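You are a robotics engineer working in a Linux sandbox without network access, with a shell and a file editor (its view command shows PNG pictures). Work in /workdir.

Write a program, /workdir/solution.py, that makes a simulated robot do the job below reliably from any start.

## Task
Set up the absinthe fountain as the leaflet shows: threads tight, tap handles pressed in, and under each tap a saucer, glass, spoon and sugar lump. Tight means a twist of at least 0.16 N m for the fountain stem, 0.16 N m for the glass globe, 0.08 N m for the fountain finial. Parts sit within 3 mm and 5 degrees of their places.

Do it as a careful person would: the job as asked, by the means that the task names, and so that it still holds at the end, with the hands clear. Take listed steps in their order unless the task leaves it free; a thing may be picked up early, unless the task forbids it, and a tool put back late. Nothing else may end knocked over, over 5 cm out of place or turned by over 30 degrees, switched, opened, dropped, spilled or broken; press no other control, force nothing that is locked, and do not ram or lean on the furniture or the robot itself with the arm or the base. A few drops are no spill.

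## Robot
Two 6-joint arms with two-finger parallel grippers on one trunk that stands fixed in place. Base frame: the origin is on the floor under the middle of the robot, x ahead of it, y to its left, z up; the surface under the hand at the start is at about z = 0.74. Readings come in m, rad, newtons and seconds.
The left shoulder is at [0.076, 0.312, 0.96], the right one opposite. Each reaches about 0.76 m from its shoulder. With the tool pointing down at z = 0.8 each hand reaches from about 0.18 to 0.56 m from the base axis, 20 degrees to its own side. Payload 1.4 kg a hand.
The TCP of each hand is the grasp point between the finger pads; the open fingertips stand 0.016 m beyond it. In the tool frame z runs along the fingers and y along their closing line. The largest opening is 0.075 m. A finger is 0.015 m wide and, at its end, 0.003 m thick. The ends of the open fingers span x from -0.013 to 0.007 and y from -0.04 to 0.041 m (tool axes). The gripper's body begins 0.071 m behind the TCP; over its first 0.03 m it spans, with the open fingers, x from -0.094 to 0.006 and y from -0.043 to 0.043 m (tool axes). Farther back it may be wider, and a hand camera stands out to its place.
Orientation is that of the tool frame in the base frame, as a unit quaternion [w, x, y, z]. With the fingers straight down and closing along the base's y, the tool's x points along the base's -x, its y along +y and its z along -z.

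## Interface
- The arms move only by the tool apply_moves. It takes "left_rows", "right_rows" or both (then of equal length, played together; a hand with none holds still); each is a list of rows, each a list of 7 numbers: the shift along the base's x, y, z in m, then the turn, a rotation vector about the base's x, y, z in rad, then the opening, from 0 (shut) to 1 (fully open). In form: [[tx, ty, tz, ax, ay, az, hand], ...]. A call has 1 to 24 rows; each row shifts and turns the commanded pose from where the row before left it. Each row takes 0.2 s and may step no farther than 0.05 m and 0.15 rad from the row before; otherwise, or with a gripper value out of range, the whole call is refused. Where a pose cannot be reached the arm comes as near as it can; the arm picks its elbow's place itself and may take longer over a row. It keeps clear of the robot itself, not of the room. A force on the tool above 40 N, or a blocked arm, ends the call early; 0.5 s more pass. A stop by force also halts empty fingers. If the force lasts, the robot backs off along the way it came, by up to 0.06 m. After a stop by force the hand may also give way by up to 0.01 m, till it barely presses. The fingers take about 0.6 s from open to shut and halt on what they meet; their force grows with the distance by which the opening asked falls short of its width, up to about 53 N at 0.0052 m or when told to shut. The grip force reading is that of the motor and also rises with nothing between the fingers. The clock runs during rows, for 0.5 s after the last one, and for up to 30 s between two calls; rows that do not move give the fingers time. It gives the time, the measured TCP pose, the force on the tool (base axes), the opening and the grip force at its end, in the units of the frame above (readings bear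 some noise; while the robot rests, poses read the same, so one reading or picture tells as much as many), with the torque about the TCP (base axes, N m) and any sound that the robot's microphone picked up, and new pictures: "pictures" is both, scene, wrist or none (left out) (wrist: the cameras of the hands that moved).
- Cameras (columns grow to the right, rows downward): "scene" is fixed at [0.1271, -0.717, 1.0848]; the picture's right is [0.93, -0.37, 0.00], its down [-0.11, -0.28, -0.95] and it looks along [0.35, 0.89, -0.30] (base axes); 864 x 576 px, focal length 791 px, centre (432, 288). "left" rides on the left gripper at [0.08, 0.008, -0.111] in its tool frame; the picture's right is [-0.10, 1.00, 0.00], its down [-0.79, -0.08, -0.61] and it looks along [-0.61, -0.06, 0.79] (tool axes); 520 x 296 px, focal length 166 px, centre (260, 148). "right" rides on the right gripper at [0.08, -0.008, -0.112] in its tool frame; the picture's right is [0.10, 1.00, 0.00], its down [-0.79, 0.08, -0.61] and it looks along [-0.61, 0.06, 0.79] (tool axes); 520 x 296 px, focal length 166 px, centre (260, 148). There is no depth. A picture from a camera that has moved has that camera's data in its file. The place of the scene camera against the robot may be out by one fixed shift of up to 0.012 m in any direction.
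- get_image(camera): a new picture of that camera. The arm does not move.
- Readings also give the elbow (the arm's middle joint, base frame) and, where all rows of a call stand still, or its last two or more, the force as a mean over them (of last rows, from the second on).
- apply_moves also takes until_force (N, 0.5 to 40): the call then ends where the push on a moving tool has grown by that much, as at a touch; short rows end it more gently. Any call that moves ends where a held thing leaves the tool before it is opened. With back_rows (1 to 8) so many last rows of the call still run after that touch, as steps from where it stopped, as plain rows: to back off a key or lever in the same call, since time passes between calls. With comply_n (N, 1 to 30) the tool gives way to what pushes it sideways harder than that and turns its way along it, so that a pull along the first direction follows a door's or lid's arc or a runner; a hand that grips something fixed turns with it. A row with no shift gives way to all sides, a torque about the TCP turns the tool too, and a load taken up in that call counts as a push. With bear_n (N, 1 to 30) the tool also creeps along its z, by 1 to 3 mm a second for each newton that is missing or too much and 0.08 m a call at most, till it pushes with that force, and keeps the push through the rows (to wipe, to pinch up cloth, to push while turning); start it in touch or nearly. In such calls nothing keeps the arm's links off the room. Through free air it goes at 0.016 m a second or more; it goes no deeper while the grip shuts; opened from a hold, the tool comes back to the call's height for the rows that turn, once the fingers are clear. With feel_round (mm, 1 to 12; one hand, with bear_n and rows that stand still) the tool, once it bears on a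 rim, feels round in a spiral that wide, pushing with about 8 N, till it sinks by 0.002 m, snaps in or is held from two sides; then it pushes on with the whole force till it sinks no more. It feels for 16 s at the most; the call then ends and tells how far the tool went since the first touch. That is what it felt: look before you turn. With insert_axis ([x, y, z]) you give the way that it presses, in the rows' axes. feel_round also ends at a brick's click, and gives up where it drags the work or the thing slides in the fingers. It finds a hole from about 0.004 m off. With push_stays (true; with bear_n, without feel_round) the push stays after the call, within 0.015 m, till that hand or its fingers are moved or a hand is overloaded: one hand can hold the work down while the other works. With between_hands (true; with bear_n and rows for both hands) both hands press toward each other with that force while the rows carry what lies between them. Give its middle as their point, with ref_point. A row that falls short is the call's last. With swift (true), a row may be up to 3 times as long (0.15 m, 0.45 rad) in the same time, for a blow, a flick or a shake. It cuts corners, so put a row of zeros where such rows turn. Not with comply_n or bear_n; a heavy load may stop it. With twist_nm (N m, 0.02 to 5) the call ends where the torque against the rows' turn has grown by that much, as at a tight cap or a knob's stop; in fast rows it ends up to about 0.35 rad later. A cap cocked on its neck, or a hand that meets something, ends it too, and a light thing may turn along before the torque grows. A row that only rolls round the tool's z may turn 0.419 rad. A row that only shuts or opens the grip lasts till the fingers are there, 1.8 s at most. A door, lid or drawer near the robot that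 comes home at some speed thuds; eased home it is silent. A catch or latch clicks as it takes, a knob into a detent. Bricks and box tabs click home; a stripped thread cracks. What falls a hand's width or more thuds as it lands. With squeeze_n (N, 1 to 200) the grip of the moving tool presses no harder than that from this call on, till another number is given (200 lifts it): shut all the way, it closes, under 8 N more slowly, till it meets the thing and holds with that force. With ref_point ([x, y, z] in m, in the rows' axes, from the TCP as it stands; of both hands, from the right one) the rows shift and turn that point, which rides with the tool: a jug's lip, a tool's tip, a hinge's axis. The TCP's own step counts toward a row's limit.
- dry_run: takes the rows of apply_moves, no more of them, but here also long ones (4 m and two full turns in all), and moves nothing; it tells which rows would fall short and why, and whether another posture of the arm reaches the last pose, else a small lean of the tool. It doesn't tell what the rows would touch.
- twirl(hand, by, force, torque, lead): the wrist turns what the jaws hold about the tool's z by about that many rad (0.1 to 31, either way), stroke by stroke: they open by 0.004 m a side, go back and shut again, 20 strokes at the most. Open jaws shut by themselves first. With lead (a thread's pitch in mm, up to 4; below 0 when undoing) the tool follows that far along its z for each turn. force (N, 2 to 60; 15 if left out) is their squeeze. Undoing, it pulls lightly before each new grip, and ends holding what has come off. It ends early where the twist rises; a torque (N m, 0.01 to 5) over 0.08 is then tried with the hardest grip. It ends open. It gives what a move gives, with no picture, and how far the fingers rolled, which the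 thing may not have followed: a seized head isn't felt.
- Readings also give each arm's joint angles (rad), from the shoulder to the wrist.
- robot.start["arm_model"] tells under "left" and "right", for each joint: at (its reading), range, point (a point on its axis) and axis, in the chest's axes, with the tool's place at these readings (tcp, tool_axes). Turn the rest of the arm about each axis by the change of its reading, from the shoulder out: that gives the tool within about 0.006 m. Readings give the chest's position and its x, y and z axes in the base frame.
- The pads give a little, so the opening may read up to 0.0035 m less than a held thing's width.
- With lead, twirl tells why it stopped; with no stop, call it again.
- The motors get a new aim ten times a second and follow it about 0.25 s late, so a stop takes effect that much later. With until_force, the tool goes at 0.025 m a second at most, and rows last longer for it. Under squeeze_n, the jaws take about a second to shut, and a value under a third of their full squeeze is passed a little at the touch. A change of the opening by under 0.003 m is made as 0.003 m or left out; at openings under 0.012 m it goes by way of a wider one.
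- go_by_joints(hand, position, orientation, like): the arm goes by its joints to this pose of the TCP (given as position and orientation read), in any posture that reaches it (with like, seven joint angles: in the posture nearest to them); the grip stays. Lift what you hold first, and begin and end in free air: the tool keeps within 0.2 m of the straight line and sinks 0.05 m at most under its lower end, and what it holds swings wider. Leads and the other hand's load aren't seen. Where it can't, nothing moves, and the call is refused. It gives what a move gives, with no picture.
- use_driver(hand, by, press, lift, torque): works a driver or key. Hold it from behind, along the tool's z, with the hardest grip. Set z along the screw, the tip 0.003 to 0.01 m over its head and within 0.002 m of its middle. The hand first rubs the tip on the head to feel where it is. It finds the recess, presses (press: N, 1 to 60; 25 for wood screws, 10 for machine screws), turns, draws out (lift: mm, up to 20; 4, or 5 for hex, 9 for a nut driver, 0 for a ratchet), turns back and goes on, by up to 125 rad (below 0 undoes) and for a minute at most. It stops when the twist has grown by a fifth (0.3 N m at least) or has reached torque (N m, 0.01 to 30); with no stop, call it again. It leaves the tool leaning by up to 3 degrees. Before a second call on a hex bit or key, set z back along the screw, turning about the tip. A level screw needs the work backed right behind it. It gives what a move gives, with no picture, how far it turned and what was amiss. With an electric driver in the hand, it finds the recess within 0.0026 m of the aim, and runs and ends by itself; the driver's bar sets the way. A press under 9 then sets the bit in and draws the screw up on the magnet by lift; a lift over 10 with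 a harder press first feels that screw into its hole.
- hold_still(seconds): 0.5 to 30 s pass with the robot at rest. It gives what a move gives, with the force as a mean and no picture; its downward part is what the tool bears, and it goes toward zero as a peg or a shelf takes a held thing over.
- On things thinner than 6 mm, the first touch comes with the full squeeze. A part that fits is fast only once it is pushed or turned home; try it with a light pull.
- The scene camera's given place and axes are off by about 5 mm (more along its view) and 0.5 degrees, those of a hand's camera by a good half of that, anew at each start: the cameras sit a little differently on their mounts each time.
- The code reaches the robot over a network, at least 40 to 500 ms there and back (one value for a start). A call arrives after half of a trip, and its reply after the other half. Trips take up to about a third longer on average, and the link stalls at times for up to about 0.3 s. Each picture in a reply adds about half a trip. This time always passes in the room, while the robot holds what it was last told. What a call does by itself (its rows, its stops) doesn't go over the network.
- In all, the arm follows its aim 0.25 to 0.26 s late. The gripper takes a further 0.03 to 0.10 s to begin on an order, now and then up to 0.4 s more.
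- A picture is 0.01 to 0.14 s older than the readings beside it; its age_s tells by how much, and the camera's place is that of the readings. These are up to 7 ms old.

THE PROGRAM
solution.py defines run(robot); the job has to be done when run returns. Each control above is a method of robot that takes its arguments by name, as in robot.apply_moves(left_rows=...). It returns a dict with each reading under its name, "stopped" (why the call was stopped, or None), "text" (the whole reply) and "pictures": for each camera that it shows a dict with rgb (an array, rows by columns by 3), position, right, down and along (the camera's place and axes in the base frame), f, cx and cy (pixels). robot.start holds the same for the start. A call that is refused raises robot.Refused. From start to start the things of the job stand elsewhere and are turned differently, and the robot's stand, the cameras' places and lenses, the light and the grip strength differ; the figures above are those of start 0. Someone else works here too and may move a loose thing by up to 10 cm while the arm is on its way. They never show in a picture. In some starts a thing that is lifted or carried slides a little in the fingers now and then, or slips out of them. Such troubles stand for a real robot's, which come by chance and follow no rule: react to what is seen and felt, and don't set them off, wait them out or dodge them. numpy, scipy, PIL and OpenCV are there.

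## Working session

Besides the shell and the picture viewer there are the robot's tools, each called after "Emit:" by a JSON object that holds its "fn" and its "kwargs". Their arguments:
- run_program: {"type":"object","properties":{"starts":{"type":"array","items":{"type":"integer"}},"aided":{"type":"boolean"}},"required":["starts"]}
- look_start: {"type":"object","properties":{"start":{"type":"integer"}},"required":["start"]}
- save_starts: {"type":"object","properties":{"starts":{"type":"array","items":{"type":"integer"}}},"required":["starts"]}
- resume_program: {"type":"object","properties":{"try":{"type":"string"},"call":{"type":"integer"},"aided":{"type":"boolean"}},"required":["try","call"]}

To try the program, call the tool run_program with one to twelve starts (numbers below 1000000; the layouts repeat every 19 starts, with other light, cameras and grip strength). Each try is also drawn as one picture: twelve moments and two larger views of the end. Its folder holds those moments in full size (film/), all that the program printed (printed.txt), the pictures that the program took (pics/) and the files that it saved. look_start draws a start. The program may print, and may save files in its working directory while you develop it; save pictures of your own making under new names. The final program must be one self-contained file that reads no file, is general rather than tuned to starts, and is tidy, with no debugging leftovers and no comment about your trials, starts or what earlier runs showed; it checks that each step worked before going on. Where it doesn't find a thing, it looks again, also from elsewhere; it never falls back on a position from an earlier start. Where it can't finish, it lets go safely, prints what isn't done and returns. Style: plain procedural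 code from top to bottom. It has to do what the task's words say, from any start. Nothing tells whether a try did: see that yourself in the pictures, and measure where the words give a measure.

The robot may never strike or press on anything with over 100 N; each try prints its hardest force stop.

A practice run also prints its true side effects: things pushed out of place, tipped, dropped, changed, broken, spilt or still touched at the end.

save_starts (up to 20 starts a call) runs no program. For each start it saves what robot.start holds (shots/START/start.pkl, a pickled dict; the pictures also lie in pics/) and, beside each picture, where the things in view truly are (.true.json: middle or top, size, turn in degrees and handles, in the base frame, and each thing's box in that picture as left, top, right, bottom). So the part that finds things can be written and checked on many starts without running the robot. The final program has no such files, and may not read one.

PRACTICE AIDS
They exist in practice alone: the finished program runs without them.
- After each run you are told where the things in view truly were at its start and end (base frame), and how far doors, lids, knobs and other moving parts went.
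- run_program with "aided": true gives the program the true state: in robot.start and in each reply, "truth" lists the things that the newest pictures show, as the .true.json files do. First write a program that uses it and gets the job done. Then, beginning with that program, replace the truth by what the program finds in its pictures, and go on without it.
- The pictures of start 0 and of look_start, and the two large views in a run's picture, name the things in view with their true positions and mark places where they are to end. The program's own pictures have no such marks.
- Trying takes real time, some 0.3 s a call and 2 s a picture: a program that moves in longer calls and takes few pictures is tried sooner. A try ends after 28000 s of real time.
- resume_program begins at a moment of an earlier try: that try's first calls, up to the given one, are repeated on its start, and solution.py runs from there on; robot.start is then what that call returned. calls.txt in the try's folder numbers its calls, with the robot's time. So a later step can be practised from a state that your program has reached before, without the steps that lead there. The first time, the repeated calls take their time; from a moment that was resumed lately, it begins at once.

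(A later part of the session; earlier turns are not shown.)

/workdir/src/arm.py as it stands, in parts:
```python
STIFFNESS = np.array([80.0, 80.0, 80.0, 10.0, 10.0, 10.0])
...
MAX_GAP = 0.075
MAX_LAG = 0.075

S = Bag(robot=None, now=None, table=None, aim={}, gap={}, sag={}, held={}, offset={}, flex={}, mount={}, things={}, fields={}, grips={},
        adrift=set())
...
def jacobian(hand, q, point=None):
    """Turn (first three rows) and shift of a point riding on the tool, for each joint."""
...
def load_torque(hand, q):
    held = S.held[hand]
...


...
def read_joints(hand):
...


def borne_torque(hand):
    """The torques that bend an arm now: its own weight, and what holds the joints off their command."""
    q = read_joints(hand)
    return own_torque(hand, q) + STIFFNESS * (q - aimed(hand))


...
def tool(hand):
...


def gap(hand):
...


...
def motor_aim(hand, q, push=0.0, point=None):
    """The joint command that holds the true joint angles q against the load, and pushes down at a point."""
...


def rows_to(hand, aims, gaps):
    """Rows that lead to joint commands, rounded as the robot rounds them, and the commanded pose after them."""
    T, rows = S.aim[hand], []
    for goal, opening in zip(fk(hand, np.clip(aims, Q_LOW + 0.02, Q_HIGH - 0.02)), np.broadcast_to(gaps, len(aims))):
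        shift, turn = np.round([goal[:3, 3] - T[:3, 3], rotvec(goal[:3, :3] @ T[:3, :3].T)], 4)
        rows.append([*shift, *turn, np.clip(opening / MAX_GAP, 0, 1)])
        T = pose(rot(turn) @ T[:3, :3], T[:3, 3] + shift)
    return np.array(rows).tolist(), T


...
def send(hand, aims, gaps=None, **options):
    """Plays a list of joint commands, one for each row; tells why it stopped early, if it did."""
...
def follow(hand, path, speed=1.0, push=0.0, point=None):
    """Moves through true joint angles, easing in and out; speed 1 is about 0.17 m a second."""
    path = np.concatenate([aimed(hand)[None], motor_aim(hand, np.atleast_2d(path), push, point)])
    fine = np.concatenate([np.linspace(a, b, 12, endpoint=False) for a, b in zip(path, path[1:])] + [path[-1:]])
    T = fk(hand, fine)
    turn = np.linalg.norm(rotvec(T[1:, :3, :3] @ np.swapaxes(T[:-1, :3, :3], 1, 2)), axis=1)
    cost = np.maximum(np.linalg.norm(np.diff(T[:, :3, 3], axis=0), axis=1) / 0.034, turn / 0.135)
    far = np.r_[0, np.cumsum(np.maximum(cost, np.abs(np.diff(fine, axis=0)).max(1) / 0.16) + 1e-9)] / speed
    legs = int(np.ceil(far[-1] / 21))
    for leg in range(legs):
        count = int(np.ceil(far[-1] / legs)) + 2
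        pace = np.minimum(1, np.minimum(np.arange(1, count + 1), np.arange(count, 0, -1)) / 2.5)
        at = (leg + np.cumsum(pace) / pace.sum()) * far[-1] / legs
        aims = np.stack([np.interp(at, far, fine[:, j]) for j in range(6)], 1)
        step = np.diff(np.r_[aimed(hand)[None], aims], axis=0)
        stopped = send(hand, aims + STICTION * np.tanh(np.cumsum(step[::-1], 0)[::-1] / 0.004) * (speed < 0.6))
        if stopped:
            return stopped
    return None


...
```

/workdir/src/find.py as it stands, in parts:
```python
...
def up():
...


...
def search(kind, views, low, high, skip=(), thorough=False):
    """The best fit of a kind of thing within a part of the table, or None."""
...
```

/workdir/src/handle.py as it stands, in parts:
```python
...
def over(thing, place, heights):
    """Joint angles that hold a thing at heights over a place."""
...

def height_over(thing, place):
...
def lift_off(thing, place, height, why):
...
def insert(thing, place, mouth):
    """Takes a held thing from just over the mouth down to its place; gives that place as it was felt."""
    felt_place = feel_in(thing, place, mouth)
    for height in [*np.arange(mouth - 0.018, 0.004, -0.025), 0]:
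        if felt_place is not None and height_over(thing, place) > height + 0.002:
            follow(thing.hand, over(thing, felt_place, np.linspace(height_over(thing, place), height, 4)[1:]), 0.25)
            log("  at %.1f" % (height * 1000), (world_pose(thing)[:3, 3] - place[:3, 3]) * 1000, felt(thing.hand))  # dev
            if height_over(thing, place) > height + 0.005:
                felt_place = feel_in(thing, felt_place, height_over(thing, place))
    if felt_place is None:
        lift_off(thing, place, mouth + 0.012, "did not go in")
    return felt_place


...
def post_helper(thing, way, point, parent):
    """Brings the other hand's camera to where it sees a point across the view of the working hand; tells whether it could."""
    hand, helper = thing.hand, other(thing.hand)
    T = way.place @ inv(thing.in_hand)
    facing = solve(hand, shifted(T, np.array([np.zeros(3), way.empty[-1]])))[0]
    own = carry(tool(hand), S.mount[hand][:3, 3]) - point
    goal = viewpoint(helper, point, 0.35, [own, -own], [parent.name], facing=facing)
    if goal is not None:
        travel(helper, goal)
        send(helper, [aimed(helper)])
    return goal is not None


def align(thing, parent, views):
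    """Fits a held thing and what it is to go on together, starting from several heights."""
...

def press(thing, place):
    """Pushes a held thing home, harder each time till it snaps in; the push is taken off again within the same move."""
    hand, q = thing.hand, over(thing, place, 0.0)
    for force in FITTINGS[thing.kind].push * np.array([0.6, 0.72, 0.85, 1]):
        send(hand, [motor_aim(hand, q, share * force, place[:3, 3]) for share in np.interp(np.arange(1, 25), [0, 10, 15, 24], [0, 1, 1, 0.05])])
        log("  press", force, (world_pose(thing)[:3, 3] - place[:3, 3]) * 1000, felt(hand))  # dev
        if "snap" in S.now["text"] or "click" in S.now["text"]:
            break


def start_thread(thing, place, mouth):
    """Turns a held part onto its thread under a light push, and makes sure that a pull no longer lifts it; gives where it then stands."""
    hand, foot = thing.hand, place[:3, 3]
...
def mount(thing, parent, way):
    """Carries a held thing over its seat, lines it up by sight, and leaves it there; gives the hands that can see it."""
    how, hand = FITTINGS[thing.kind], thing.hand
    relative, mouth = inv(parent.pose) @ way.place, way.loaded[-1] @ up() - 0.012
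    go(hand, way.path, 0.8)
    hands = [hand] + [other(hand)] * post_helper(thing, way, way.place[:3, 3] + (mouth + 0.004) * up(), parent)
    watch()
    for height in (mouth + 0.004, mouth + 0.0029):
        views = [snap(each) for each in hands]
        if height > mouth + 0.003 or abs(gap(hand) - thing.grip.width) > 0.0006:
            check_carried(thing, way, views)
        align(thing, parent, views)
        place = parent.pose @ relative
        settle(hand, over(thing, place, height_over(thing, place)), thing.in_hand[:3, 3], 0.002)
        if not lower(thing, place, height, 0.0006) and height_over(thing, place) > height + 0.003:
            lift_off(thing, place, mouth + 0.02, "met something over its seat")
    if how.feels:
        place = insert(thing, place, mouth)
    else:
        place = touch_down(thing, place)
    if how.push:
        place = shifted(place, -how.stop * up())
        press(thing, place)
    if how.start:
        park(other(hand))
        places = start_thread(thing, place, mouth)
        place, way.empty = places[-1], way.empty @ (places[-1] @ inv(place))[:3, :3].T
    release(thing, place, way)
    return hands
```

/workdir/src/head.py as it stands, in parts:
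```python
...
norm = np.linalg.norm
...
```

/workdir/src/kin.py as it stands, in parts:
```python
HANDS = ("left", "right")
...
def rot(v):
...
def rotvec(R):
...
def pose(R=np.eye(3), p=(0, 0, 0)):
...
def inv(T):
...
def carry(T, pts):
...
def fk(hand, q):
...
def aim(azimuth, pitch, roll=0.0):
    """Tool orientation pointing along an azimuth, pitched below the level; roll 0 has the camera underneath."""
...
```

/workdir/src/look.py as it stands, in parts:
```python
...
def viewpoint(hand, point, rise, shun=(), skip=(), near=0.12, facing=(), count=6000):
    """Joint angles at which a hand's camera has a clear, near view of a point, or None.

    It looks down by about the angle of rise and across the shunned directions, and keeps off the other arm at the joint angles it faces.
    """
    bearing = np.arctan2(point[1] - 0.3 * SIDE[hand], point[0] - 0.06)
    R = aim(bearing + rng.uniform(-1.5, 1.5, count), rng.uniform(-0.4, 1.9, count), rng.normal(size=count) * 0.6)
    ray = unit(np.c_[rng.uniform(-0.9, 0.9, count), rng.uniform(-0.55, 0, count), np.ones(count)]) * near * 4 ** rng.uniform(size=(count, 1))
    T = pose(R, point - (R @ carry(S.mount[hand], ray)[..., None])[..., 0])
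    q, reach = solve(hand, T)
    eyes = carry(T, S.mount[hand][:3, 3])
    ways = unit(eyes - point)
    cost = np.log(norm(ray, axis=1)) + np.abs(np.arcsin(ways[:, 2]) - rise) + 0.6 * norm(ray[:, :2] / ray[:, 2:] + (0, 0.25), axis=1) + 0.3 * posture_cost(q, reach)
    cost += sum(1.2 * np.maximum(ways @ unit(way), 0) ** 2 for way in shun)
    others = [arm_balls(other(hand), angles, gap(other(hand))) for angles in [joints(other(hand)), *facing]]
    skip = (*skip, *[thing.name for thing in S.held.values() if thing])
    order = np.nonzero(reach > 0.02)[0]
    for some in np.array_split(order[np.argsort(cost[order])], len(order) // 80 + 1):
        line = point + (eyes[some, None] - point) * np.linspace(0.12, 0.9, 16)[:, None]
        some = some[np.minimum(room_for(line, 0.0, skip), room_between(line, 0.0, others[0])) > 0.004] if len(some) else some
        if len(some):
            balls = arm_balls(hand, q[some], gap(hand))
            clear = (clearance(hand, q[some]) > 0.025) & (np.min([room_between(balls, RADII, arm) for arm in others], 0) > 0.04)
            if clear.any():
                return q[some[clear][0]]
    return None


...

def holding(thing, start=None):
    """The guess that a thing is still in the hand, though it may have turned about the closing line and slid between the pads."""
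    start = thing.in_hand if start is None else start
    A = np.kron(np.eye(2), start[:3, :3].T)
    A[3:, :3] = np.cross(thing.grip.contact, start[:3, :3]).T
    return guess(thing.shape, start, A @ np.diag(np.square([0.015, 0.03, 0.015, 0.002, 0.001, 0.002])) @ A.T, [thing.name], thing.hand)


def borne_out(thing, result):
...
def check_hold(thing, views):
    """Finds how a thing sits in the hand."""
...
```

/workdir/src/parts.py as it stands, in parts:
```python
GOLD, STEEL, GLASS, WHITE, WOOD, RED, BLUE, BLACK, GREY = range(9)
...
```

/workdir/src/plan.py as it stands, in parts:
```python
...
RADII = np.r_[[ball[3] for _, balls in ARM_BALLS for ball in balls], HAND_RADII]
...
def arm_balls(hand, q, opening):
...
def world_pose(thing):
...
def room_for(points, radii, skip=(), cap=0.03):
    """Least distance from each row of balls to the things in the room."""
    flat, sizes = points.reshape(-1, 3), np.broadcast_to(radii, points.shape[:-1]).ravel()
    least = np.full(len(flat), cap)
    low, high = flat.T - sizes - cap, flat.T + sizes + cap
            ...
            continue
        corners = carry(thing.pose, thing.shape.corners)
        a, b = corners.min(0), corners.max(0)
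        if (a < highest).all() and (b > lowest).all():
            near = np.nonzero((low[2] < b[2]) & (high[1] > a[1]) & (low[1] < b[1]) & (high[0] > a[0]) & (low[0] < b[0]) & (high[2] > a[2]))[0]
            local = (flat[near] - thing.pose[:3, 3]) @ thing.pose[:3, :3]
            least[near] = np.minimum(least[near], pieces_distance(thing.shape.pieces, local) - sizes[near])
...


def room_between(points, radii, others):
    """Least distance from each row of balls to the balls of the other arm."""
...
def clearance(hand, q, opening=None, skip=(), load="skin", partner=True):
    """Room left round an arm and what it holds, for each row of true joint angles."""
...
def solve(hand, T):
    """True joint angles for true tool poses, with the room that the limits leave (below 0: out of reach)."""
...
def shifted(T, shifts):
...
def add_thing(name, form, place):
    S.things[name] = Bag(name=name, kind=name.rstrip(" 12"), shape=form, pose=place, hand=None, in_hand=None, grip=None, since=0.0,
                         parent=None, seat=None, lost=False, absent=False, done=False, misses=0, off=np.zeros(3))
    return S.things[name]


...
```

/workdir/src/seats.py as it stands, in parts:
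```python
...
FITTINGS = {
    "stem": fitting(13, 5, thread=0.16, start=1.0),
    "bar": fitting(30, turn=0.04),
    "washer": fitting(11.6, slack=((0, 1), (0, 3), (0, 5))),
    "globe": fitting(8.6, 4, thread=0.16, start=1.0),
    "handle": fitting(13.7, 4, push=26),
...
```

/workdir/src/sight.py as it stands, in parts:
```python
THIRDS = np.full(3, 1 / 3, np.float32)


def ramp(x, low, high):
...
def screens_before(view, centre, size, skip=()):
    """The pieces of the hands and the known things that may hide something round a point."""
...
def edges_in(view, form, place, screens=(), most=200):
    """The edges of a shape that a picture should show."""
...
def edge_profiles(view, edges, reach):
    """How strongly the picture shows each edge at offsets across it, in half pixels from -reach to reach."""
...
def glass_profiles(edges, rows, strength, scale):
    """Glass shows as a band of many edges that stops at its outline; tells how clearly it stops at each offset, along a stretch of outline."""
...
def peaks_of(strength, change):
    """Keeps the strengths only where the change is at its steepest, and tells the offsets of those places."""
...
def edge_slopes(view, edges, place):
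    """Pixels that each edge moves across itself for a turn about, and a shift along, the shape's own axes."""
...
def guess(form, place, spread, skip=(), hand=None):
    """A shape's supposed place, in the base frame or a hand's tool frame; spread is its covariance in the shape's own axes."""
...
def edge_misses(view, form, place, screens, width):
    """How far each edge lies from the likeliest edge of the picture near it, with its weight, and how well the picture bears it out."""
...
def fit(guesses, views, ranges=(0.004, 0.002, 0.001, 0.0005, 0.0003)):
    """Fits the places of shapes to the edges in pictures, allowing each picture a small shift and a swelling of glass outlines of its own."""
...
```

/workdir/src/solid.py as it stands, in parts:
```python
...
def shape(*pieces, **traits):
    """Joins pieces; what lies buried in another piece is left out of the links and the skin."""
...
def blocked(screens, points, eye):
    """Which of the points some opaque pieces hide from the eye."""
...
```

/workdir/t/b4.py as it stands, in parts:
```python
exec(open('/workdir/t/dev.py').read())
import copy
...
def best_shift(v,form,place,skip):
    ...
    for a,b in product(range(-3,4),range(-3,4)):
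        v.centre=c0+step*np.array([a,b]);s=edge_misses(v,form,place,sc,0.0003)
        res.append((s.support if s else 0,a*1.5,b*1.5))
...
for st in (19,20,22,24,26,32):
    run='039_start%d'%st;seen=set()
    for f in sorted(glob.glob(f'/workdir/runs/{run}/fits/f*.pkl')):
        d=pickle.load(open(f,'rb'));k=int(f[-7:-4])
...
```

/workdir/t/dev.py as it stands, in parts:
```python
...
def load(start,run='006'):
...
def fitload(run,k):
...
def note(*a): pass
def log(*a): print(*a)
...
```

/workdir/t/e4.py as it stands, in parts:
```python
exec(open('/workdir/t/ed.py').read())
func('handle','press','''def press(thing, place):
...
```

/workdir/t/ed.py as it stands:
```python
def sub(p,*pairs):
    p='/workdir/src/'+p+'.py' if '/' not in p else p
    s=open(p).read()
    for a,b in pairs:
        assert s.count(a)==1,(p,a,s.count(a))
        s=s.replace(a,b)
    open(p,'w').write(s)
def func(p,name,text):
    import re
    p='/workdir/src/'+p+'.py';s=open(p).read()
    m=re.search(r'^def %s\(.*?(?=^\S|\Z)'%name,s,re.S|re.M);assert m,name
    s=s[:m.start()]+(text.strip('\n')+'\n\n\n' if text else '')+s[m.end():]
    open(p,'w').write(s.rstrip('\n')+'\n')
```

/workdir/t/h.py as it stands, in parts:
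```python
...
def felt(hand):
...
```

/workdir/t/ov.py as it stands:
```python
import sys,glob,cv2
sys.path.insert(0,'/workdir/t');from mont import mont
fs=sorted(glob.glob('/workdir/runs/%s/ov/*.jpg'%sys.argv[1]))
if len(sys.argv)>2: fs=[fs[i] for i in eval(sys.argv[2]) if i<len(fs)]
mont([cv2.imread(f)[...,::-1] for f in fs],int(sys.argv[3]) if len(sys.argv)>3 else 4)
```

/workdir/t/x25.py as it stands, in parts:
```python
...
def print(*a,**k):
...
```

View /workdir/t/a.png

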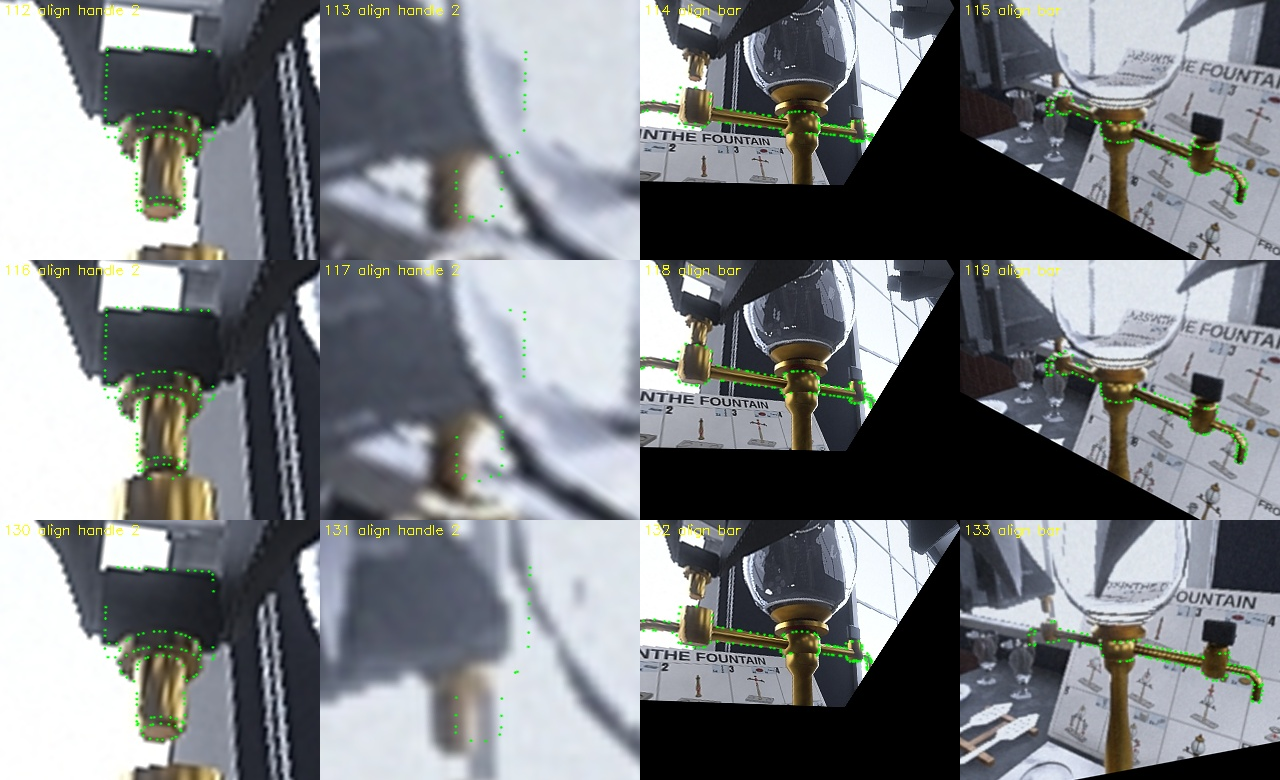

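```bash
cd /workdir; cp -r src src_bak39; cat t/r1.py; cat > /tmp/e.py <<'EOF'
exec(open('/workdir/t/ed.py').read())
func('sight','edge_misses','''def edge_misses(view, form, place, screens, width, flaws=np.zeros(4)):
    """How far each edge lies from the likeliest edge of the picture near it, with its weight, and how well the picture bears it out.

    The picture's flaws, in pixels, are a shift and a swelling of glass and of other outlines.
    """
    edges = edges_in(view, form, place, screens)
    if len(edges.points) < 8:
        return None
    scale = view.f / np.median(edges.depth)
    sigma = np.hypot(width * scale, 0.7)
    glassy = edges.materials == GLASS
    slopes = np.c_[edge_slopes(view, edges, place), edges.across, glassy, edges.outline & ~glassy]
    edges.pixels = edges.pixels + flaws[:2] + (slopes[:, -2:] @ flaws[2:])[:, None] * edges.across
    strength, change = edge_profiles(view, edges, int(min(2.2 * sigma + 2, 24) + 0.004 * scale * glassy.any()))
    if glassy.any():
        strength[glassy] = change[glassy] = glass_profiles(edges, glassy, strength, scale)
    strength, offsets = peaks_of(strength, change)
    weights = strength * np.exp(-0.5 * (offsets / sigma) ** 2)
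    best = np.arange(len(weights)), weights.argmax(1)
    trust = np.where(glassy, 0.6 / max(3, glassy.sum() / 25), 1 / max(3, (~glassy).sum() / 25))
    weight = trust * weights[best] ** 2 / (weights.sum(1) + 0.05) / (0.3 + 0.15 * sigma + 0.0002 * scale) ** 2
    support = np.average((strength * np.exp(-0.5 * (offsets / np.hypot(0.8, 0.0005 * scale)) ** 2)).max(1), weights=1 - 0.7 * glassy)
    return Bag(slopes=slopes, miss=offsets[best], weight=weight, support=support, scale=scale)
''')
func('sight','fit','''def fit(guesses, views, ranges=(0.004, 0.002, 0.001, 0.0005, 0.0003), shake=0.0005):
    """Fits the places of shapes to the edges in pictures, together with each picture's flaws; shake is how far (m) a picture may be shifted."""
    size, holders = 6 * len(guesses), [item.hand for item in guesses]
    flaws = np.zeros((len(views), 2 + 2 * len(guesses)))
    for item in guesses:
        item.frames = [np.eye(4) if item.hand is None else view.tools[item.hand] for view in views]
        item.screens = [screens_before(view, carry(frame @ item.start, item.form.centre), item.form.size + 0.01, item.skip)
                        for view, frame in zip(views, item.frames)]
    for width in ranges:
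        H, g, answers = linalg.block_diag(*[item.prior for item in guesses]), [], []
        for item in guesses:
            moved = inv(item.start) @ item.place
            g = np.r_[g, -item.prior @ np.r_[rotvec(moved[:3, :3]), moved[:3, 3]]]
            item.each, item.counts = np.zeros((2, len(views)))
        for v, view in enumerate(views):
            rows, shaky = np.zeros((0, size + flaws.shape[1] + 1)), 0.15
            for k, item in enumerate(guesses):
                own = np.r_[0, 1, 2 * k + 2, 2 * k + 3]
                seen = edge_misses(view, item.form, item.frames[v] @ item.place, item.screens[v], width, flaws[v, own])
                if seen:
                    new = np.zeros((len(seen.miss), rows.shape[1]))
                    new[:, np.r_[6 * k:6 * k + 6, size + own, -1]] = np.c_[seen.slopes, seen.miss] * np.sqrt(seen.weight)[:, None]
                    rows, item.each[v], item.counts[v] = np.r_[rows, new], seen.support, len(seen.miss)
                    shaky = shaky if view.hand in holders else np.hypot(0.3, shake * seen.scale)
            A, prior = rows.T @ rows, np.r_[shaky, shaky, np.tile(SWELLING, len(guesses))] ** -2
            answers.append(np.linalg.solve(A[size:-1, size:-1] + np.diag(prior), np.c_[A[size:-1, :size], A[size:-1, -1] - prior * flaws[v]]))
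            H, g = H + A[:size, :size] - A[:size, size:-1] @ answers[-1][:, :-1], g + A[:size, -1] - A[:size, size:-1] @ answers[-1][:, -1]
        steps = np.linalg.solve(H, g)
        flaws += np.reshape([answer @ np.r_[-steps, 1] for answer in answers], flaws.shape)
        for item, step in zip(guesses, steps.reshape(-1, 6)):
            item.place = item.place @ pose(rot(step[:3]), step[3:])
    for k, item in enumerate(guesses):
        weights = np.sqrt(np.minimum(item.counts, 100))
        item.spread, item.support = np.linalg.inv(H)[6 * k:6 * k + 6, 6 * k:6 * k + 6], float(item.each @ weights / (weights.sum() + 1e-9))
        item.times, item.flaws = np.array([view.time for view in views]), flaws
    return guesses[0]
''')
sub('sight',("THIRDS = np.full(3, 1 / 3, np.float32)\n","THIRDS = np.full(3, 1 / 3, np.float32)\nSWELLING = (1.2, 0.45)\n"))
EOF
python3 /tmp/e.py; grep -n "edge_misses\|fit(" src/*.py | cut -c1-150
cat > t/b5.py <<'EOF'
exec(open('/workdir/t/dev.py').read())
np.set_printoptions(precision=1,suppress=True,linewidth=200)
R={}
for st in (19,20,22,24,26,32):
    run='039_start%d'%st;last=None
    for f in sorted(glob.glob(f'/workdir/runs/{run}/fits/f*.pkl')):
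        d=pickle.load(open(f,'rb'));k=int(f[-7:-4])
        if d['what']=='align' and d['hand'] and len(d['views'])==2:
            if last==k-4: continue
            last=k;F,th,V=fitload(run,k);G,par,_=fitload(run,k+2);F,th,V=fitload(run,k);par=S.things[par.name]
            a=guess(th.shape,F.start,np.linalg.inv(F.prior),[th.name],F.hand);b=guess(par.shape,G.start,np.linalg.inv(G.prior),[par.name])
            fit([a,b],V,(.006,.004,.003,.002,.001,.0005,.0003),.004);D=norm(V[1].pose[:3,3]-(V[1].tools[F.hand]@a.place)[:3,3])
            R.setdefault(st,[]).append('%s%s%s'%(th.name[:3],str((a.flaws[1,:2]*D/V[1].f*1000).round().astype(int)).replace('[ ','[').replace('  ',' '),'?'*int(min(a.each[1],b.each[1])<.25)))
            R.setdefault('sw '+th.kind,[]).append(a.flaws[0,3].round(1))
for k,v in R.items(): print(k,*v)
EOF
time python3 t/b5.py
```

```text
exec(open('t/dev.py').read())
import re,collections
kinds=sys.argv[2].split(',');out=collections.defaultdict(list)
for d in sorted(sum((glob.glob('runs/%s*'%r) for r in sys.argv[1].split(',')),[])):
    if not os.path.exists(d+'/log.txt'): continue
    for k,what,name in re.findall(r'\[(\d+)\] (place|hold|align|inspect) (\w+)',open(d+'/log.txt').read()):
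        if name not in kinds: continue
        try: f,th,V=fitload(os.path.basename(d),int(k))
        except Exception as e: continue
        if len(out[name,what])>int(sys.argv[3]): continue
        a=guess(th.shape,f.start,np.linalg.inv(f.prior),[th.name],f.hand);fit([a],V)
        P=f.place@at(*(np.r_[rng.normal(size=2),0]/1.2*25));b=guess(th.shape,P,np.linalg.inv(f.prior),[th.name],f.hand);fit([b],V)
        out[name,what].append((a.support,b.support,difference(th.shape,a.place,f.place)[0]*1000,os.path.basename(d),k,difference(th.shape,b.place,f.place)[0]*1000))
for key,v in out.items():
    s=np.array([x[:3] for x in v]);w=np.array([x[1] for x in v if x[5]>6]);print(key,len(v),'sup',np.percentile(s[:,0],[0,10,50]).round(2),'wrong',np.percentile(w,[50,90,100]).round(2),'moved',np.percentile(s[:,2],[50,90,100]).round(1),min(v)[3:5])
src/find.py:208:    result = fit([guess(form, start, doubt(start, shift, 0.0015, 0.01 if start[:3, 2] @ up() > 0.99 else 0.03, 0.3, up()), skip)], vie
src/find.py:231:    S.table = fit([guess(TABLE, start, doubt(start, 0.01, 0.01, 0.02, 0.02))], views, (0.01, 0.008, 0.006, 0.004, 0.003, 0.002, 0.001,
src/find.py:255:        result = fit([guess(thing.shape, thing.pose, doubt(thing.pose, 0.004, 0.005, 0.01, 0.03, up()), [thing.name])],
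src/handle.py:234:        fit([carried, base], views)
src/handle.py:250:        fit([placed, base], views, (0.008, 0.006, 0.004, 0.002, 0.001, 0.0005, 0.0003)[2 * seen:])
src/look.py:76:    result = fit([resting(thing, shift)], views, (shift + 0.001, shift, 0.002, 0.001, 0.0005, 0.0003))
src/look.py:102:    result = fit([holding(thing)], views, (0.005, 0.003, 0.002, 0.001, 0.0005, 0.0003))
src/look.py:106:        tries = [(fit([holding(thing, start)], views, (0.003, 0.002, 0.001, 0.0005, 0.0003)), odd) for start, odd in hold_scan(thing, 
src/sight.py:148:def edge_misses(view, form, place, screens, width, flaws=np.zeros(4)):
src/sight.py:173:def fit(guesses, views, ranges=(0.004, 0.002, 0.001, 0.0005, 0.0003), shake=0.0005):
src/sight.py:191:                seen = edge_misses(view, item.form, item.frames[v] @ item.place, item.screens[v], width, flaws[v, own])
19 ste[1 1] bar[2 -2] was[2 0] glo[-2 2] glo[-1 3] han[-1 0] han[4 3]? gua[1 -2] gua[0 2] fin[2 2] lid[0 1] sau[0 -1] sau[-1 -2] gla[2 0] gla[2 -1] gla[1 -1] spo[0 0] spo[1 1] sug[-1 0] sug[0 0]
sw stem 0.0 0.4 0.4 0.5 0.4 0.1
sw bar -0.0 -0.0 -0.2 -0.1 -0.1 -0.1 -0.1
sw washer -0.2 -0.1 -0.2 -0.2 -0.5 -0.2
sw globe 0.0 0.0 0.0 0.0 0.0 0.3 0.0 0.0 0.0 0.0 0.0 0.0 0.0 0.0 0.0 0.0 0.0
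sw handle 0.1 -0.1 -0.1 0.0 -0.1 -0.3 0.1 0.1 0.2 0.0 0.0 -0.3 -0.1 -0.2 -0.2
sw guard 0.2 -0.2 -0.1 0.3 0.6 -0.0 -0.2
sw finial -0.2 -0.2 -0.1 -0.1 -0.3
sw crowned lid -0.1 0.0 0.1 0.2 -0.0
sw saucer -0.2 -0.1 -0.6 -0.4 -0.3 -0.2 -0.5 -0.3 -0.5 -0.3
sw glass 0.0 0.0 0.0 0.0 0.0 0.0 0.0 0.0 0.0
sw spoon -0.2 0.2 -0.0 0.3 -0.1 0.0 0.1
sw sugar -0.0 -0.0 0.0 0.2 -0.2 -0.1 0.1
20 ste[-3 0] bar[-1 0] was[-1 0] glo[0 -1] glo[1 0] glo[1 -2] han[2 2]?
22 ste[-1 1] bar[-1 0] was[0 1] glo[0 1] han[-1 2]? han[1 2]? han[1 -2] gua[-1 0] fin[-1 0]? lid[-1 0] sau[-1 1] sau[-1 -1] gla[1 -1] gla[0 3] spo[-1 1] spo[-1 0] sug[0 0] sug[0 1] sug[0 0]
24 ste[0 1] bar[0 -2] was[1 1] glo[-2 -1] glo[-1 2] han[0 1] han[1 -2]? han[0 -1] han[2 0]? gua[1 -2] fin[-2 0] lid[0 0] sau[0 1] sau[-3 -1] gla[0 1] gla[1 1] gla[0 0] gla[-2 0] spo[2 1] spo[2 1] spo[-1 4] sug[-3 2] sug[-1 1]
26 ste[0 0] bar[-1 -1] bar[-1 -1] was[0 -1] glo[0 0] glo[2 1] glo[2 1] glo[1 2] glo[1 2] glo[-1 0] glo[-1 2] han[-1 3]? han[-3 -1] gua[1 1] fin[1 2] lid[-1 -1] sau[2 0] sau[-1 0]
32 ste[1 -1] bar[2 -1] was[1 2] glo[0 -1]? glo[-2 1] han[1 -2]? han[0 -1] han[-1 -4]? gua[2 0] gua[-1 0] fin[0 1] lid[0 0] sau[0 0] sau[1 -1]
real	0m14.154s
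user	0m13.789s
sys	0m0.248s
```

```bash
cd /workdir; cat > /tmp/e.py <<'EOF'
exec(open('/workdir/t/ed.py').read())
sub('sight',("shake=0.0005):","shake=0.0006):"))
func('look','holding','''def holding(thing, start=None):
    """The guess that a thing is still in the hand, though it may have turned about the closing line and slid down between the pads."""
    start = thing.in_hand if start is None else start
    A, down = np.kron(np.eye(2), start[:3, :3].T), np.r_[0, 0, 0, up() @ tool(thing.hand)[:3, :3] * (1, 0, 1)]
    A[3:, :3] = np.cross(thing.grip.contact, start[:3, :3]).T
    spread = np.diag(np.square([0.015, 0.03, 0.015, 0.0012, 0.0008, 0.0012])) + 0.002 ** 2 * np.outer(down, down)
    return guess(thing.shape, start, A @ spread @ A.T, [thing.name], thing.hand)
''')
sub('handle',("        fit([carried, base], views)\n","        fit([carried, base], views, (0.005, 0.003, 0.002, 0.001, 0.0005, 0.0003), 0.0015)\n"),
 ("0.0005, 0.0003)[2 * seen:])","0.0005, 0.0003)[2 * seen:], 0.0012)"))
sub('look',("views, (0.005, 0.003, 0.002, 0.001, 0.0005, 0.0003))\n    note(\"hold\"","views, (0.005, 0.003, 0.002, 0.001, 0.0005, 0.0003), 0.002)\n    note(\"hold\""),
 ("views, (0.003, 0.002, 0.001, 0.0005, 0.0003)), odd)","views, (0.003, 0.002, 0.001, 0.0005, 0.0003), 0.002), odd)"))
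EOF
python3 /tmp/e.py
cat > t/b6.py <<'EOF'
exec(open('/workdir/t/dev.py').read())
import re
np.set_printoptions(precision=1,suppress=True,linewidth=200)
for st in (19,20,22,24,26,32):
    run='039_start%d'%st;cur=None;out=[]
    for l in open(f'/workdir/runs/{run}/log.txt'):
        m=re.search(r'===== (\w+).*final',l)
        if '=====' in l: cur=m and m.group(1) in sys.argv[1:] and Bag(k=m.group(1),H=None,P=None,n=0)
        if not cur: continue
        m=re.search(r'\[(\d+)\] (hold|align) %s'%cur.k,l)
        if m:
            k=int(m.group(1));F,th,V=fitload(run,k);tool=lambda h:V[0].tools[h];S.now={h+'_finger_gap':V[0].gaps[h] for h in HANDS}
            if cur.H is None: cur.H=cur.H0=F.start
            th.in_hand=cur.H;cur.old=F.place
            if m.group(2)=='hold': check_hold(th,V)
            else:
                G=pickle.load(open(f'/workdir/runs/{run}/fits/f%03d.pkl'%(k+len(V)),'rb'));par=S.things[G['name']]
                if cur.P is not None: par.pose=cur.P
                align(th,par,V);cur.P=par.pose;T=tool(F.hand)
                cur.rel=(T@th.in_hand)[:3,3]-(T@F.place)[:3,3]-(par.pose@inv(G['place'])@T@F.place)[:3,3]+(T@F.place)[:3,3]
            cur.H=th.in_hand
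        m=re.search(r'dab \[.*?\] \[(.*?)\] h (\S+) mouth (\S+)',l)
        if m: cur.n+=1;cur.last=m.groups()
        m=re.search(r'at 0.0 \[(.*?)\]',l) or re.search(r'crept \[(.*?)\]',l)
        if m: cur.h=m.group(1).split()[2]
        if 'inspect' in l or 'turned' in l or 'TROUBLE' in l or '_started' in l:
            if hasattr(cur,'rel'): print(st,cur.k,'drift',(cur.old-cur.H0)[:3,3]*1000,'->',(cur.H-cur.H0)[:3,3]*1000,'rel',cur.rel*1000,'n',cur.n,'h',getattr(cur,'h','-'),getattr(cur,'last','')[:2])
            cur=None
EOF
time python3 t/b6.py handle stem bar | cut -c1-150
```

```text
19 stem drift [-0.4 -0.1 -0. ] -> [-0.4 -0.1 -0.1] rel [-0.2  0.1 -0.1] n 1 h 2.8 (' 0.6 -0.7 -0. ', '3.0')
19 bar drift [ 0.5  0.3 -0.4] -> [0.7 0.5 0.1] rel [ 0.1  0.1 -0.4] n 1 h -0.3 (' 0.4  0.5 -0. ', '26.5')
19 handle drift [ 0.2 -0.8  0.1] -> [ 0.2 -0.8  0. ] rel [-0.1  0.1 -0. ] n 1 h 1.8 ('-0.1 -0.1  0. ', '4.6')
19 handle drift [-0.3 -0.3 -0.7] -> [-0.  -0.3 -1. ] rel [ 0.1  0.1 -0.1] n 3 h 0.3 ('-1.5 -1.1  0. ', '3.8')
20 stem drift [-1.5  0.1  1.4] -> [-1.5  0.4  0.6] rel [-0.5 -0.1 -0.1] n 1 h 0.7 (' 0.2 -1.1 -0. ', '4.5')
20 bar drift [ 0.5  0.1 -0.2] -> [0.4 0.2 0.2] rel [ 0.2 -0.1 -0.2] n 1 h 0.2 ('-0.1  0.1  0. ', '26.3')
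20 handle drift [ 1.9  0.4 -3.6] -> [ 0.6  0.3 -1.5] rel [ 2.6 -0.5  2.1] n 1 h 4.6 ('-0.8  0.4  0. ', '6.1')
22 stem drift [ 0.5 -0.1 -1.7] -> [-0.2 -0.1 -0.4] rel [ 0.7 -0.1  0.1] n 2 h 1.6 (' 1.5 -0.4 -0. ', '2.3')
22 bar drift [ 0.  -0.6 -0.6] -> [ 0.2 -0.6 -0.3] rel [-0.1 -0.  -0.1] n 1 h -0.2 (' 0.5  0.4 -0. ', '21.2')
22 handle drift [-1.2 -1.3 -0.6] -> [-0.8 -1.4 -1.3] rel [1.2 0.5 0. ] n 1 h 2.5 ('-0.6 -0.8  0. ', '6.5')
22 handle drift [ 0.2 -1.3 -0.6] -> [-0.1 -1.2  0.1] rel [1.9 0.2 0.7] n 1 h 1.8 (' 0.4  0.1 -0. ', '6.8')
22 handle drift [-1.  -1.1  0.9] -> [-0.9 -1.   0.4] rel [0.1 0.2 0.1] n 1 h -2.1 ('-0.5 -0.3  0. ', '5.7')
24 stem drift [ 2.5  0.9 -5.2] -> [ 2.   0.6 -2.4] rel [ 1.9 -0.4 -0.4] n 3 h - (' 0.1 -2.1  0. ', '0.8')
24 bar drift [ 0.5  0.4 -0.7] -> [ 0.6  0.4 -0.6] rel [ 0.   0.4 -0.1] n 1 h -0.9 (' 0.5 -0.9 -0. ', '26.7')
24 handle drift [-1.1 -0.7  0.8] -> [-0.1 -0.9 -0.2] rel [-0.7  0.2 -0.9] n 1 h - (' 0.1 -0.6 -0. ', '-0.2')
24 handle drift [ 1.6 -0.4  3.4] -> [ 4.1  0.1 -2.1] rel [-5.3  1.4 -2.4] n 7 h - (' 2.3  0.4 -0.1', '11.9')
26 stem drift [-0.3 -1.7 -2.5] -> [-0.2 -1.9 -2. ] rel [-0.1 -0.1 -0. ] n 2 h 1.6 (' 2.5 -1.2 -0. ', '4.1')
26 bar drift [-0.  -0.  -0.5] -> [-0.1  0.3 -0.6] rel [-0.1  0.   0.2] n 7 h - ('-2.6 -1.7  0. ', '30.5')
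26 handle drift [ 0.6  0.1 -0.5] -> [ 0.8  0.2 -1.1] rel [ 0.   0.2 -0.2] n 1 h 1.2 ('-0.6  0.6  0. ', '5.0')
26 handle drift [ 1.1 -0.4 -2.2] -> [ 0.2 -0.3 -0.8] rel [ 1.3 -0.1  0.7] n 3 h 6. ('-0.  0.  0.', '1.3')
32 stem drift [-0.4 -0.5 -3.3] -> [-0.4 -0.5 -3.5] rel [-0.3 -0.1 -0. ] n 1 h 0.3 (' 0.6  0.4 -0. ', '3.2')
32 bar drift [0.2 0.1 0.2] -> [ 0.4  0.1 -0.1] rel [-0.4 -0.   0.4] n 1 h -0.4 (' 0.2  0.2 -0. ', '25.9')
32 handle drift [-0.9 -1.4  0.8] -> [-0.4 -1.5 -0.1] rel [-0.3  0.3 -0.5] n 7 h - ('-1.6  0.2  0. ', '8.4')
32 handle drift [ 0.2 -0.1  1.8] -> [ 0.7 -0.2  1. ] rel [ 0.  -0.1 -0.1] n 1 h 1.5 (' 0.2  0.1 -0. ', '6.7')
real	0m19.862s
user	0m19.639s
sys	0m0.204s
```

```bash
cd /workdir; awk '/===== handle 1/{p=1} /checkpoint handle1/{p=0} p' runs/039_start32/log.txt | cut -c1-150 | sed -n '6,32p'; python3 t/ov.py 039_start32 "[115,116,117,118,119,120,124,125]" 4
```

```text
 1612   [110] place handle 1 d[1. -1.3 -0.1] r[-0.2 -0.1 -0.3] sup [39] [67]
 1612    #961 apply_moves head pan, tilt: [0.25, 1.084]
 1615    #962 apply_moves head pan, tilt: [0.25, 1.084]
 1616   [111] place handle 1 d[0.3 -0.4 -0.1] r[-0.1 0.1 -0.1] sup [39 35] [ 68 103]
 1616    #964 apply_moves head pan, tilt: [0.25, 1.084]
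 1617    #965 apply_moves head pan, tilt: [0.25, 1.084]
 1619    #966 apply_moves head pan, tilt: [0.25, 1.084]
 1620   [112] place handle 1 d[0. -0.2 -0.1] r[-0.  0.3 -0.1] sup [35 36 35] [ 66 105 132]
 1620    #968 apply_moves head pan, tilt: [0.25, 1.084]
 1622   shut, expected 21.6 F[0.2 0.3 0.3] M[-0.01, 0.0, -0.01] gap 23.1 grip 30
 1622    #969 apply_moves head pan, tilt: [0.25, 1.084]
 1624    #970 apply_moves head pan, tilt: [0.25, 1.084]
 1625   [113] hold handle 1 d[-0.9 -0.5 0.1] r[0.  0.3 -0.2] sup [39] [118]
 1625    #972 apply_moves head pan, tilt: [0.25, 1.084]
 1630    #973 apply_moves head pan, tilt: [0.25, 1.084]
 1633    #974 apply_moves head pan, tilt: [0.25, 1.084]
 1638    #975 apply_moves head pan, tilt: [0.25, 1.084]
 1638   [114] hold handle 1 d[-0. -0.7 0.9] r[0.1 -0.6 -0.3] sup [32 21] [118  10]
 1638   [115] align handle 1 d[-0.3 -0.1 0.3] r[0. -0.2 -0.2] sup [34 23] [114   9]
 1638   [117] align bar d[-0.7 -1.9 -0. ] r[-0. -0. -0.1] sup [27 55] [173 148]
 1638    #979 apply_moves head pan, tilt: [0.25, 1.084]
 1641    #980 apply_moves head pan, tilt: [0.25, 1.084]
 1642    #981 apply_moves head pan, tilt: [0.25, 1.084]
 1644    #982 apply_moves head pan, tilt: [0.25, 1.084]
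 1645    #983 apply_moves head pan, tilt: [0.25, 1.084]
 1646    #984 apply_moves head pan, tilt: [0.25, 1.084]
 1647   [119] align handle 1 d[0.3 -0.1 -0.6] r[0.1 0. -0.3] sup [31 22] [112  10]
```

View /workdir/t/a.png

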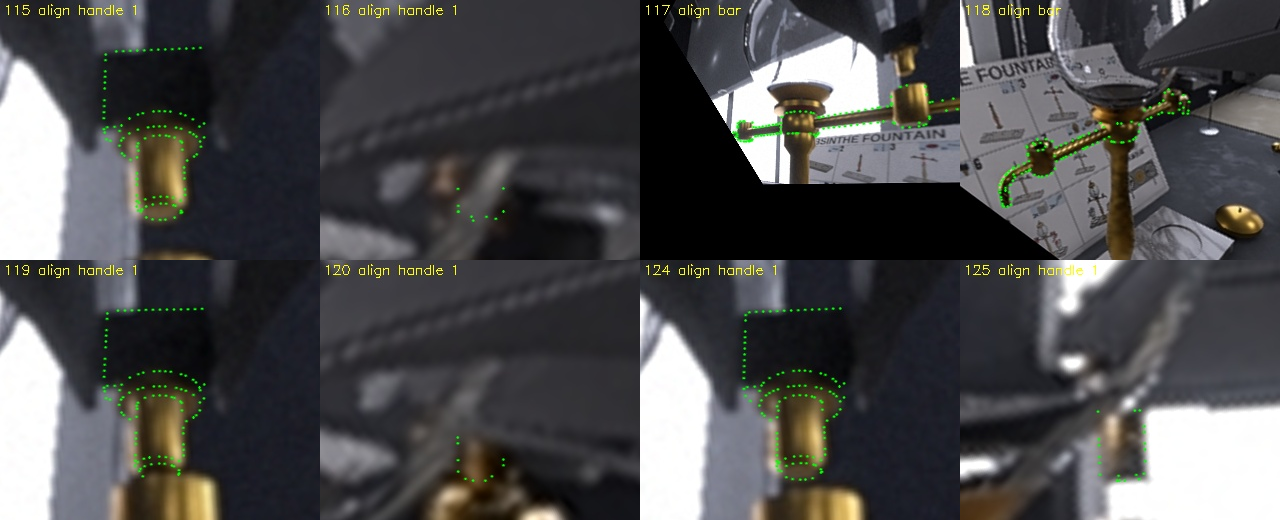

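```bash
cd /workdir; cat > /tmp/e.py <<'EOF'
exec(open('/workdir/t/ed.py').read())
sub('plan',('''        corners = carry(thing.pose, thing.shape.corners)
''','''        place = world_pose(thing) if S.held.get(thing.hand) is thing else thing.pose
        corners = carry(place, thing.shape.corners)
'''),("local = (flat[near] - thing.pose[:3, 3]) @ thing.pose[:3, :3]","local = (flat[near] - place[:3, 3]) @ place[:3, :3]"))
sub('arm',('''        q = read_joints(hand)
        S.aim[hand], S.sag[hand] = fk(hand, q - S.now[hand + "_force"] @ jacobian(hand, q)[3:] / STIFFNESS), np.zeros(6)
''','''        q, hanging = read_joints(hand), np.clip(-S.now[hand + "_force"][2] / (9.81 * held.shape.mass), 0, 1) if held else 0
        S.aim[hand], S.sag[hand] = fk(hand, q - hanging * load_torque(hand, q) / STIFFNESS), np.zeros(6)
'''),
('''def rows_to(hand''','''def most_push(hand, q, push, point, lag=MAX_LAG):
    """As much of a downward push as an arm can give before it is so far off its command that it counts as blocked."""
    pushes, q = push * np.linspace(0, 1, 21), np.atleast_2d(q)
    lags = norm(fk(hand, motor_aim(hand, q, pushes[:, None, None], point))[..., :3, 3] - fk(hand, q)[:, :3, 3], axis=-1).max(1)
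    return pushes[(lags < lag) | (lags == lags.min())][-1]


def rows_to(hand'''),
("motor_aim(hand, np.atleast_2d(path), push, point)])","motor_aim(hand, np.atleast_2d(path), push and most_push(hand, path, push, point), point)])"),
("MAX_LAG = 0.075\n","MAX_LAG = 0.075\nMAX_BRIEF_LAG = 0.183\n"))
func('handle','press','''def press(thing, place):
    """Pushes a held thing home, harder each time, and tells whether it snapped in; the push is taken off again within the same move."""
    hand, q = thing.hand, over(thing, place, 0.0)
    for force in FITTINGS[thing.kind].push * np.array([0.7, 0.85, 1]):
        force = most_push(hand, q, force, place[:3, 3], MAX_BRIEF_LAG)
        stopped = send(hand, [motor_aim(hand, q, share * force, place[:3, 3]) for share in np.interp(np.arange(1, 25), [0, 10, 15, 24], [0, 1, 1, 0.05])])
        log("  press %.1f" % force, (world_pose(thing)[:3, 3] - place[:3, 3]) * 1000, felt(hand))  # dev
        thing.snapped |= "snap" in S.now["text"] or "click" in S.now["text"]
        if thing.snapped or stopped or height_over(thing, place) > 0.007:
            break
    return thing.snapped
''')
sub('handle',('''        place = shifted(place, -how.stop * up())
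        press(thing, place)
''','''        place = shifted(place, -how.stop * up())
        if not press(thing, place):
            lift_off(thing, place, mouth + 0.016, "did not snap in")
'''),("if height_over(thing, place) > height + 0.005:\n                felt_place","if height_over(thing, place) > height + 0.0035 + 0.1 * height:\n                felt_place"),
('''    goal = viewpoint(helper, point, 0.35, [own, -own], [parent.name], facing=facing)
    if goal''','''    add_thing("seated", thing.shape, way.place)
    goal = viewpoint(helper, point, 0.35, [own, -own], [parent.name, "seated"], facing=facing)
    del S.things["seated"]
    if goal'''))
sub('plan',("done=False, misses=0,","done=False, snapped=False, misses=0,"))
sub('seats',("push=26","push=23"))
sub('look',("rng.uniform(-0.55, 0, count)","rng.uniform(-0.6, -0.17, count)"),("+ (0, 0.25), axis=1)","+ (0, 0.33), axis=1)"),
('''len(order) // 80 + 1):
        line = point + (eyes[some, None] - point) * np.linspace(0.12, 0.9, 16)[:, None]
        some = some[np.minimum(room_for(line, 0.0, skip), room_between(line, 0.0, others[0])) > 0.004] if len(some) else some
        if len(some):
            balls = arm_balls(hand, q[some], gap(hand))
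            clear = (clearance(hand, q[some]) > 0.025) & (np.min([room_between(balls, RADII, arm) for arm in others], 0) > 0.04)
            if clear.any():
                return q[some[clear][0]]
''','''len(order) // 160 + 1):
        if len(some):
            line = point + (eyes[some, None] - point) * np.linspace(0.12, 0.9, 20)[:, None]
            sight = np.minimum(room_for(line, 0.0, skip), room_between(line, 0.0, others[0]))
            cost[some] += ramp(sight, 0.018, 0.004)
            some = some[sight > 0.004]
        if len(some):
            balls = arm_balls(hand, q[some], gap(hand))
            some = some[(clearance(hand, q[some]) > 0.025) & (np.min([room_between(balls, RADII, arm) for arm in others], 0) > 0.04)]
        if len(some):
            return q[some[cost[some].argmin()]]
'''))
EOF
python3 /tmp/e.py; awk '/===== finial/{p=1} /checkpoint finial_started/{p=0} p' runs/039_start26/log.txt | grep -v "head pan" | cut -c1-170 | head -42
```

```text
 1714 ===== finial right c2.1 at [ 0.  0. 17.] w22/44 p52/40 to [405.7 -93.1 768.5] final
 1724   [186] place finial d[-0.6 -0.6 -0.3] r[0. -0.1 2.4] sup [49] [62]
 1727   [187] place finial d[1.6 -0.5 -0.1] r[-0.  0.3 -1.3] sup [39 41] [65 74]
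 1730   settle blocked [ 10.3   0.9 -15. ] [ 11.3   0.2 -16.8] F[-22.1   2.8  11.3] M[-0.57, -2.44, -0.33] gap 43.7 grip 0
 1731   [188] place finial d[0.8 -0.  0. ] r[0. 0.9 0. ] sup [36 46 45] [62 73 69]
 1732   settle blocked [ 13.1   0.  -15.6] [15.5 -1.1 -6.2] F[-13.6   2.5   7. ] M[-0.34, -1.6, -0.21] gap 44.0 grip 0
 1737   shut, expected 21.6 F[-1.7  0.1  0.9] M[0.01, -0.17, -0.03] gap 0.0 grip 34
 1740 TROUBLE the finial was not between the fingers
 1770   [189] found 0.57 finial d[-1. -1.3 0.2] r[-0.2 0.4 -8.5] sup [44 43 38 37] [83 81 83 90]
 1770 ===== finial right c1.9 at [ 0.  0. 16.] w22/44 p50/40 to [405.7 -93.1 768.5] final
 1775   [190] place finial d[0.1 -0.9 -0.2] r[0. -0.1 1.8] sup [45] [65]
 1778   [191] place finial d[1.9 -0.1 -0.6] r[0.  0.7 -0.3] sup [41 45] [62 79]
 1779    #1251 apply_moves stopped in row 5 (right hand): the force on the tool passed its limit at 40 N (the readings are from after the stop); the commanded pose is now
 1783   settle blocked [ -0.3   0.9 -19.9] [  5.6  -1.5 -25.1] F[-21.8   3.6  13. ] M[-0.55, -2.27, -0.41] gap 42.8 grip 0
 1785   [192] place finial d[0.9 0. -0.4] r[-0.  0.6 -0.8] sup [37 50 40] [60 88 73]
 1787   settle blocked [  5.4   0.  -18.5] [ 12.7  -1.  -20.3] F[-24.5   2.8  13.8] M[-0.66, -2.72, -0.46] gap 42.8 grip 0
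 1791   shut, expected 21.6 F[-1.3  0.   0.2] M[0.01, 0.02, 0.0] gap 0.6 grip 0
 1794 TROUBLE the finial was not between the fingers
 1819   [193] found 0.62 finial d[-1.2 -1.1 0.4] r[-0.2 0.7 -6.3] sup [45 46 47 35] [76 77 84 75]
 1819 ===== finial right c2.0 at [ 0.   0.  17.1] w22/44 p54/37 to [405.7 -93.1 768.5] final
 1824   [194] place finial d[0.5 1.6 -0.2] r[0. 0.4 0.8] sup [46] [63]
 1826   [195] place finial d[2. -0.3 -0.3] r[-0.  0.8 -1.1] sup [40 46] [63 70]
 1830   settle blocked [ 19.2   1.9 -21. ] [ 19.9   1.1 -28.8] F[-23.8   3.5  12.8] M[-0.58, -2.62, -0.38] gap 42.8 grip 0
 1832   [196] place finial d[0.9 -0.2 -0.7] r[0. 0.7 0.5] sup [36 44 40] [62 71 70]
 1833   settle blocked [ 21.6   1.6 -23. ] [  8.8   1.4 -19.8] F[-12.2   1.8   7. ] M[-0.36, -1.42, -0.29] gap 43.1 grip 0
 1837   shut, expected 21.6 F[-1.5  0.1  0.5] M[-0.03, -0.34, -0.01] gap 0.8 grip 0
 1840 TROUBLE the finial was not between the fingers
 1884   [197] found 0.60 finial d[-2.2 -1.1 0.3] r[-0.3 1.7 -7.7] sup [43 29 52 42 40 50 44] [ 71  72  57  82  42 100  34]
 1884 ===== finial right c1.8 at [ 0.  0. 16.] w22/44 p51/40 to [405.7 -93.1 768.5] final
 1889   [198] place finial d[0.7 0.3 -0.2] r[0. 0.5 0.7] sup [50] [61]
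 1892   [199] place finial d[0.8 0.6 -0.3] r[0. 0.6 0.4] sup [43 42] [65 70]
 1898   settle blocked [ 11.4   0.5 -17.7] [ 12.9   0.9 -19.4] F[-18.1   2.6  10. ] M[-0.58, -2.1, -0.35] gap 43.4 grip 0
 1900   [200] place finial d[0.1 0.1 -0.3] r[0. 1.1 1. ] sup [46 40 43] [62 67 68]
 1901   settle blocked [ 14.1   1.1 -19.6] [16.6  1.  -7.9] F[-12.8   2.1   5.7] M[-0.32, -1.26, -0.32] gap 43.7 grip 0
 1905   shut, expected 21.6 F[-0.9  0.1 -0.1] M[0.03, -0.01, 0.02] gap 0.0 grip 28
 1908 TROUBLE the finial was not between the fingers
 1957   [201] found 0.58 finial d[-0.4 2.9 0.2] r[0.2 0.8 6.3] sup [48 26 38 50 42 47] [87 64 73 57 36 28]
 1957 ===== finial right c2.3 at [ 0.   0.  16.3] w22/36 p41/50 to [405.7 -93.1 768.5] final
 1962   [202] place finial d[0.7 -0.2 -0.1] r[0. 0.3 0.6] sup [51] [74]
 1964   [203] place finial d[0.8 0.4 -0.2] r[-0.  0.2 -0.7] sup [45 40] [73 74]
 1970   [204] place finial d[0.4 0.3 0. ] r[0. 0.6 0.3] sup [38 44 52] [73 72 55]
 1972   settle blocked [-0.8  0.1 -0.7] [ -5.2  -0.4 -11.3] F[-0.7 -1.1  1.3] M[-0.02, -0.04, 0.0] gap 36.1 grip 0
```

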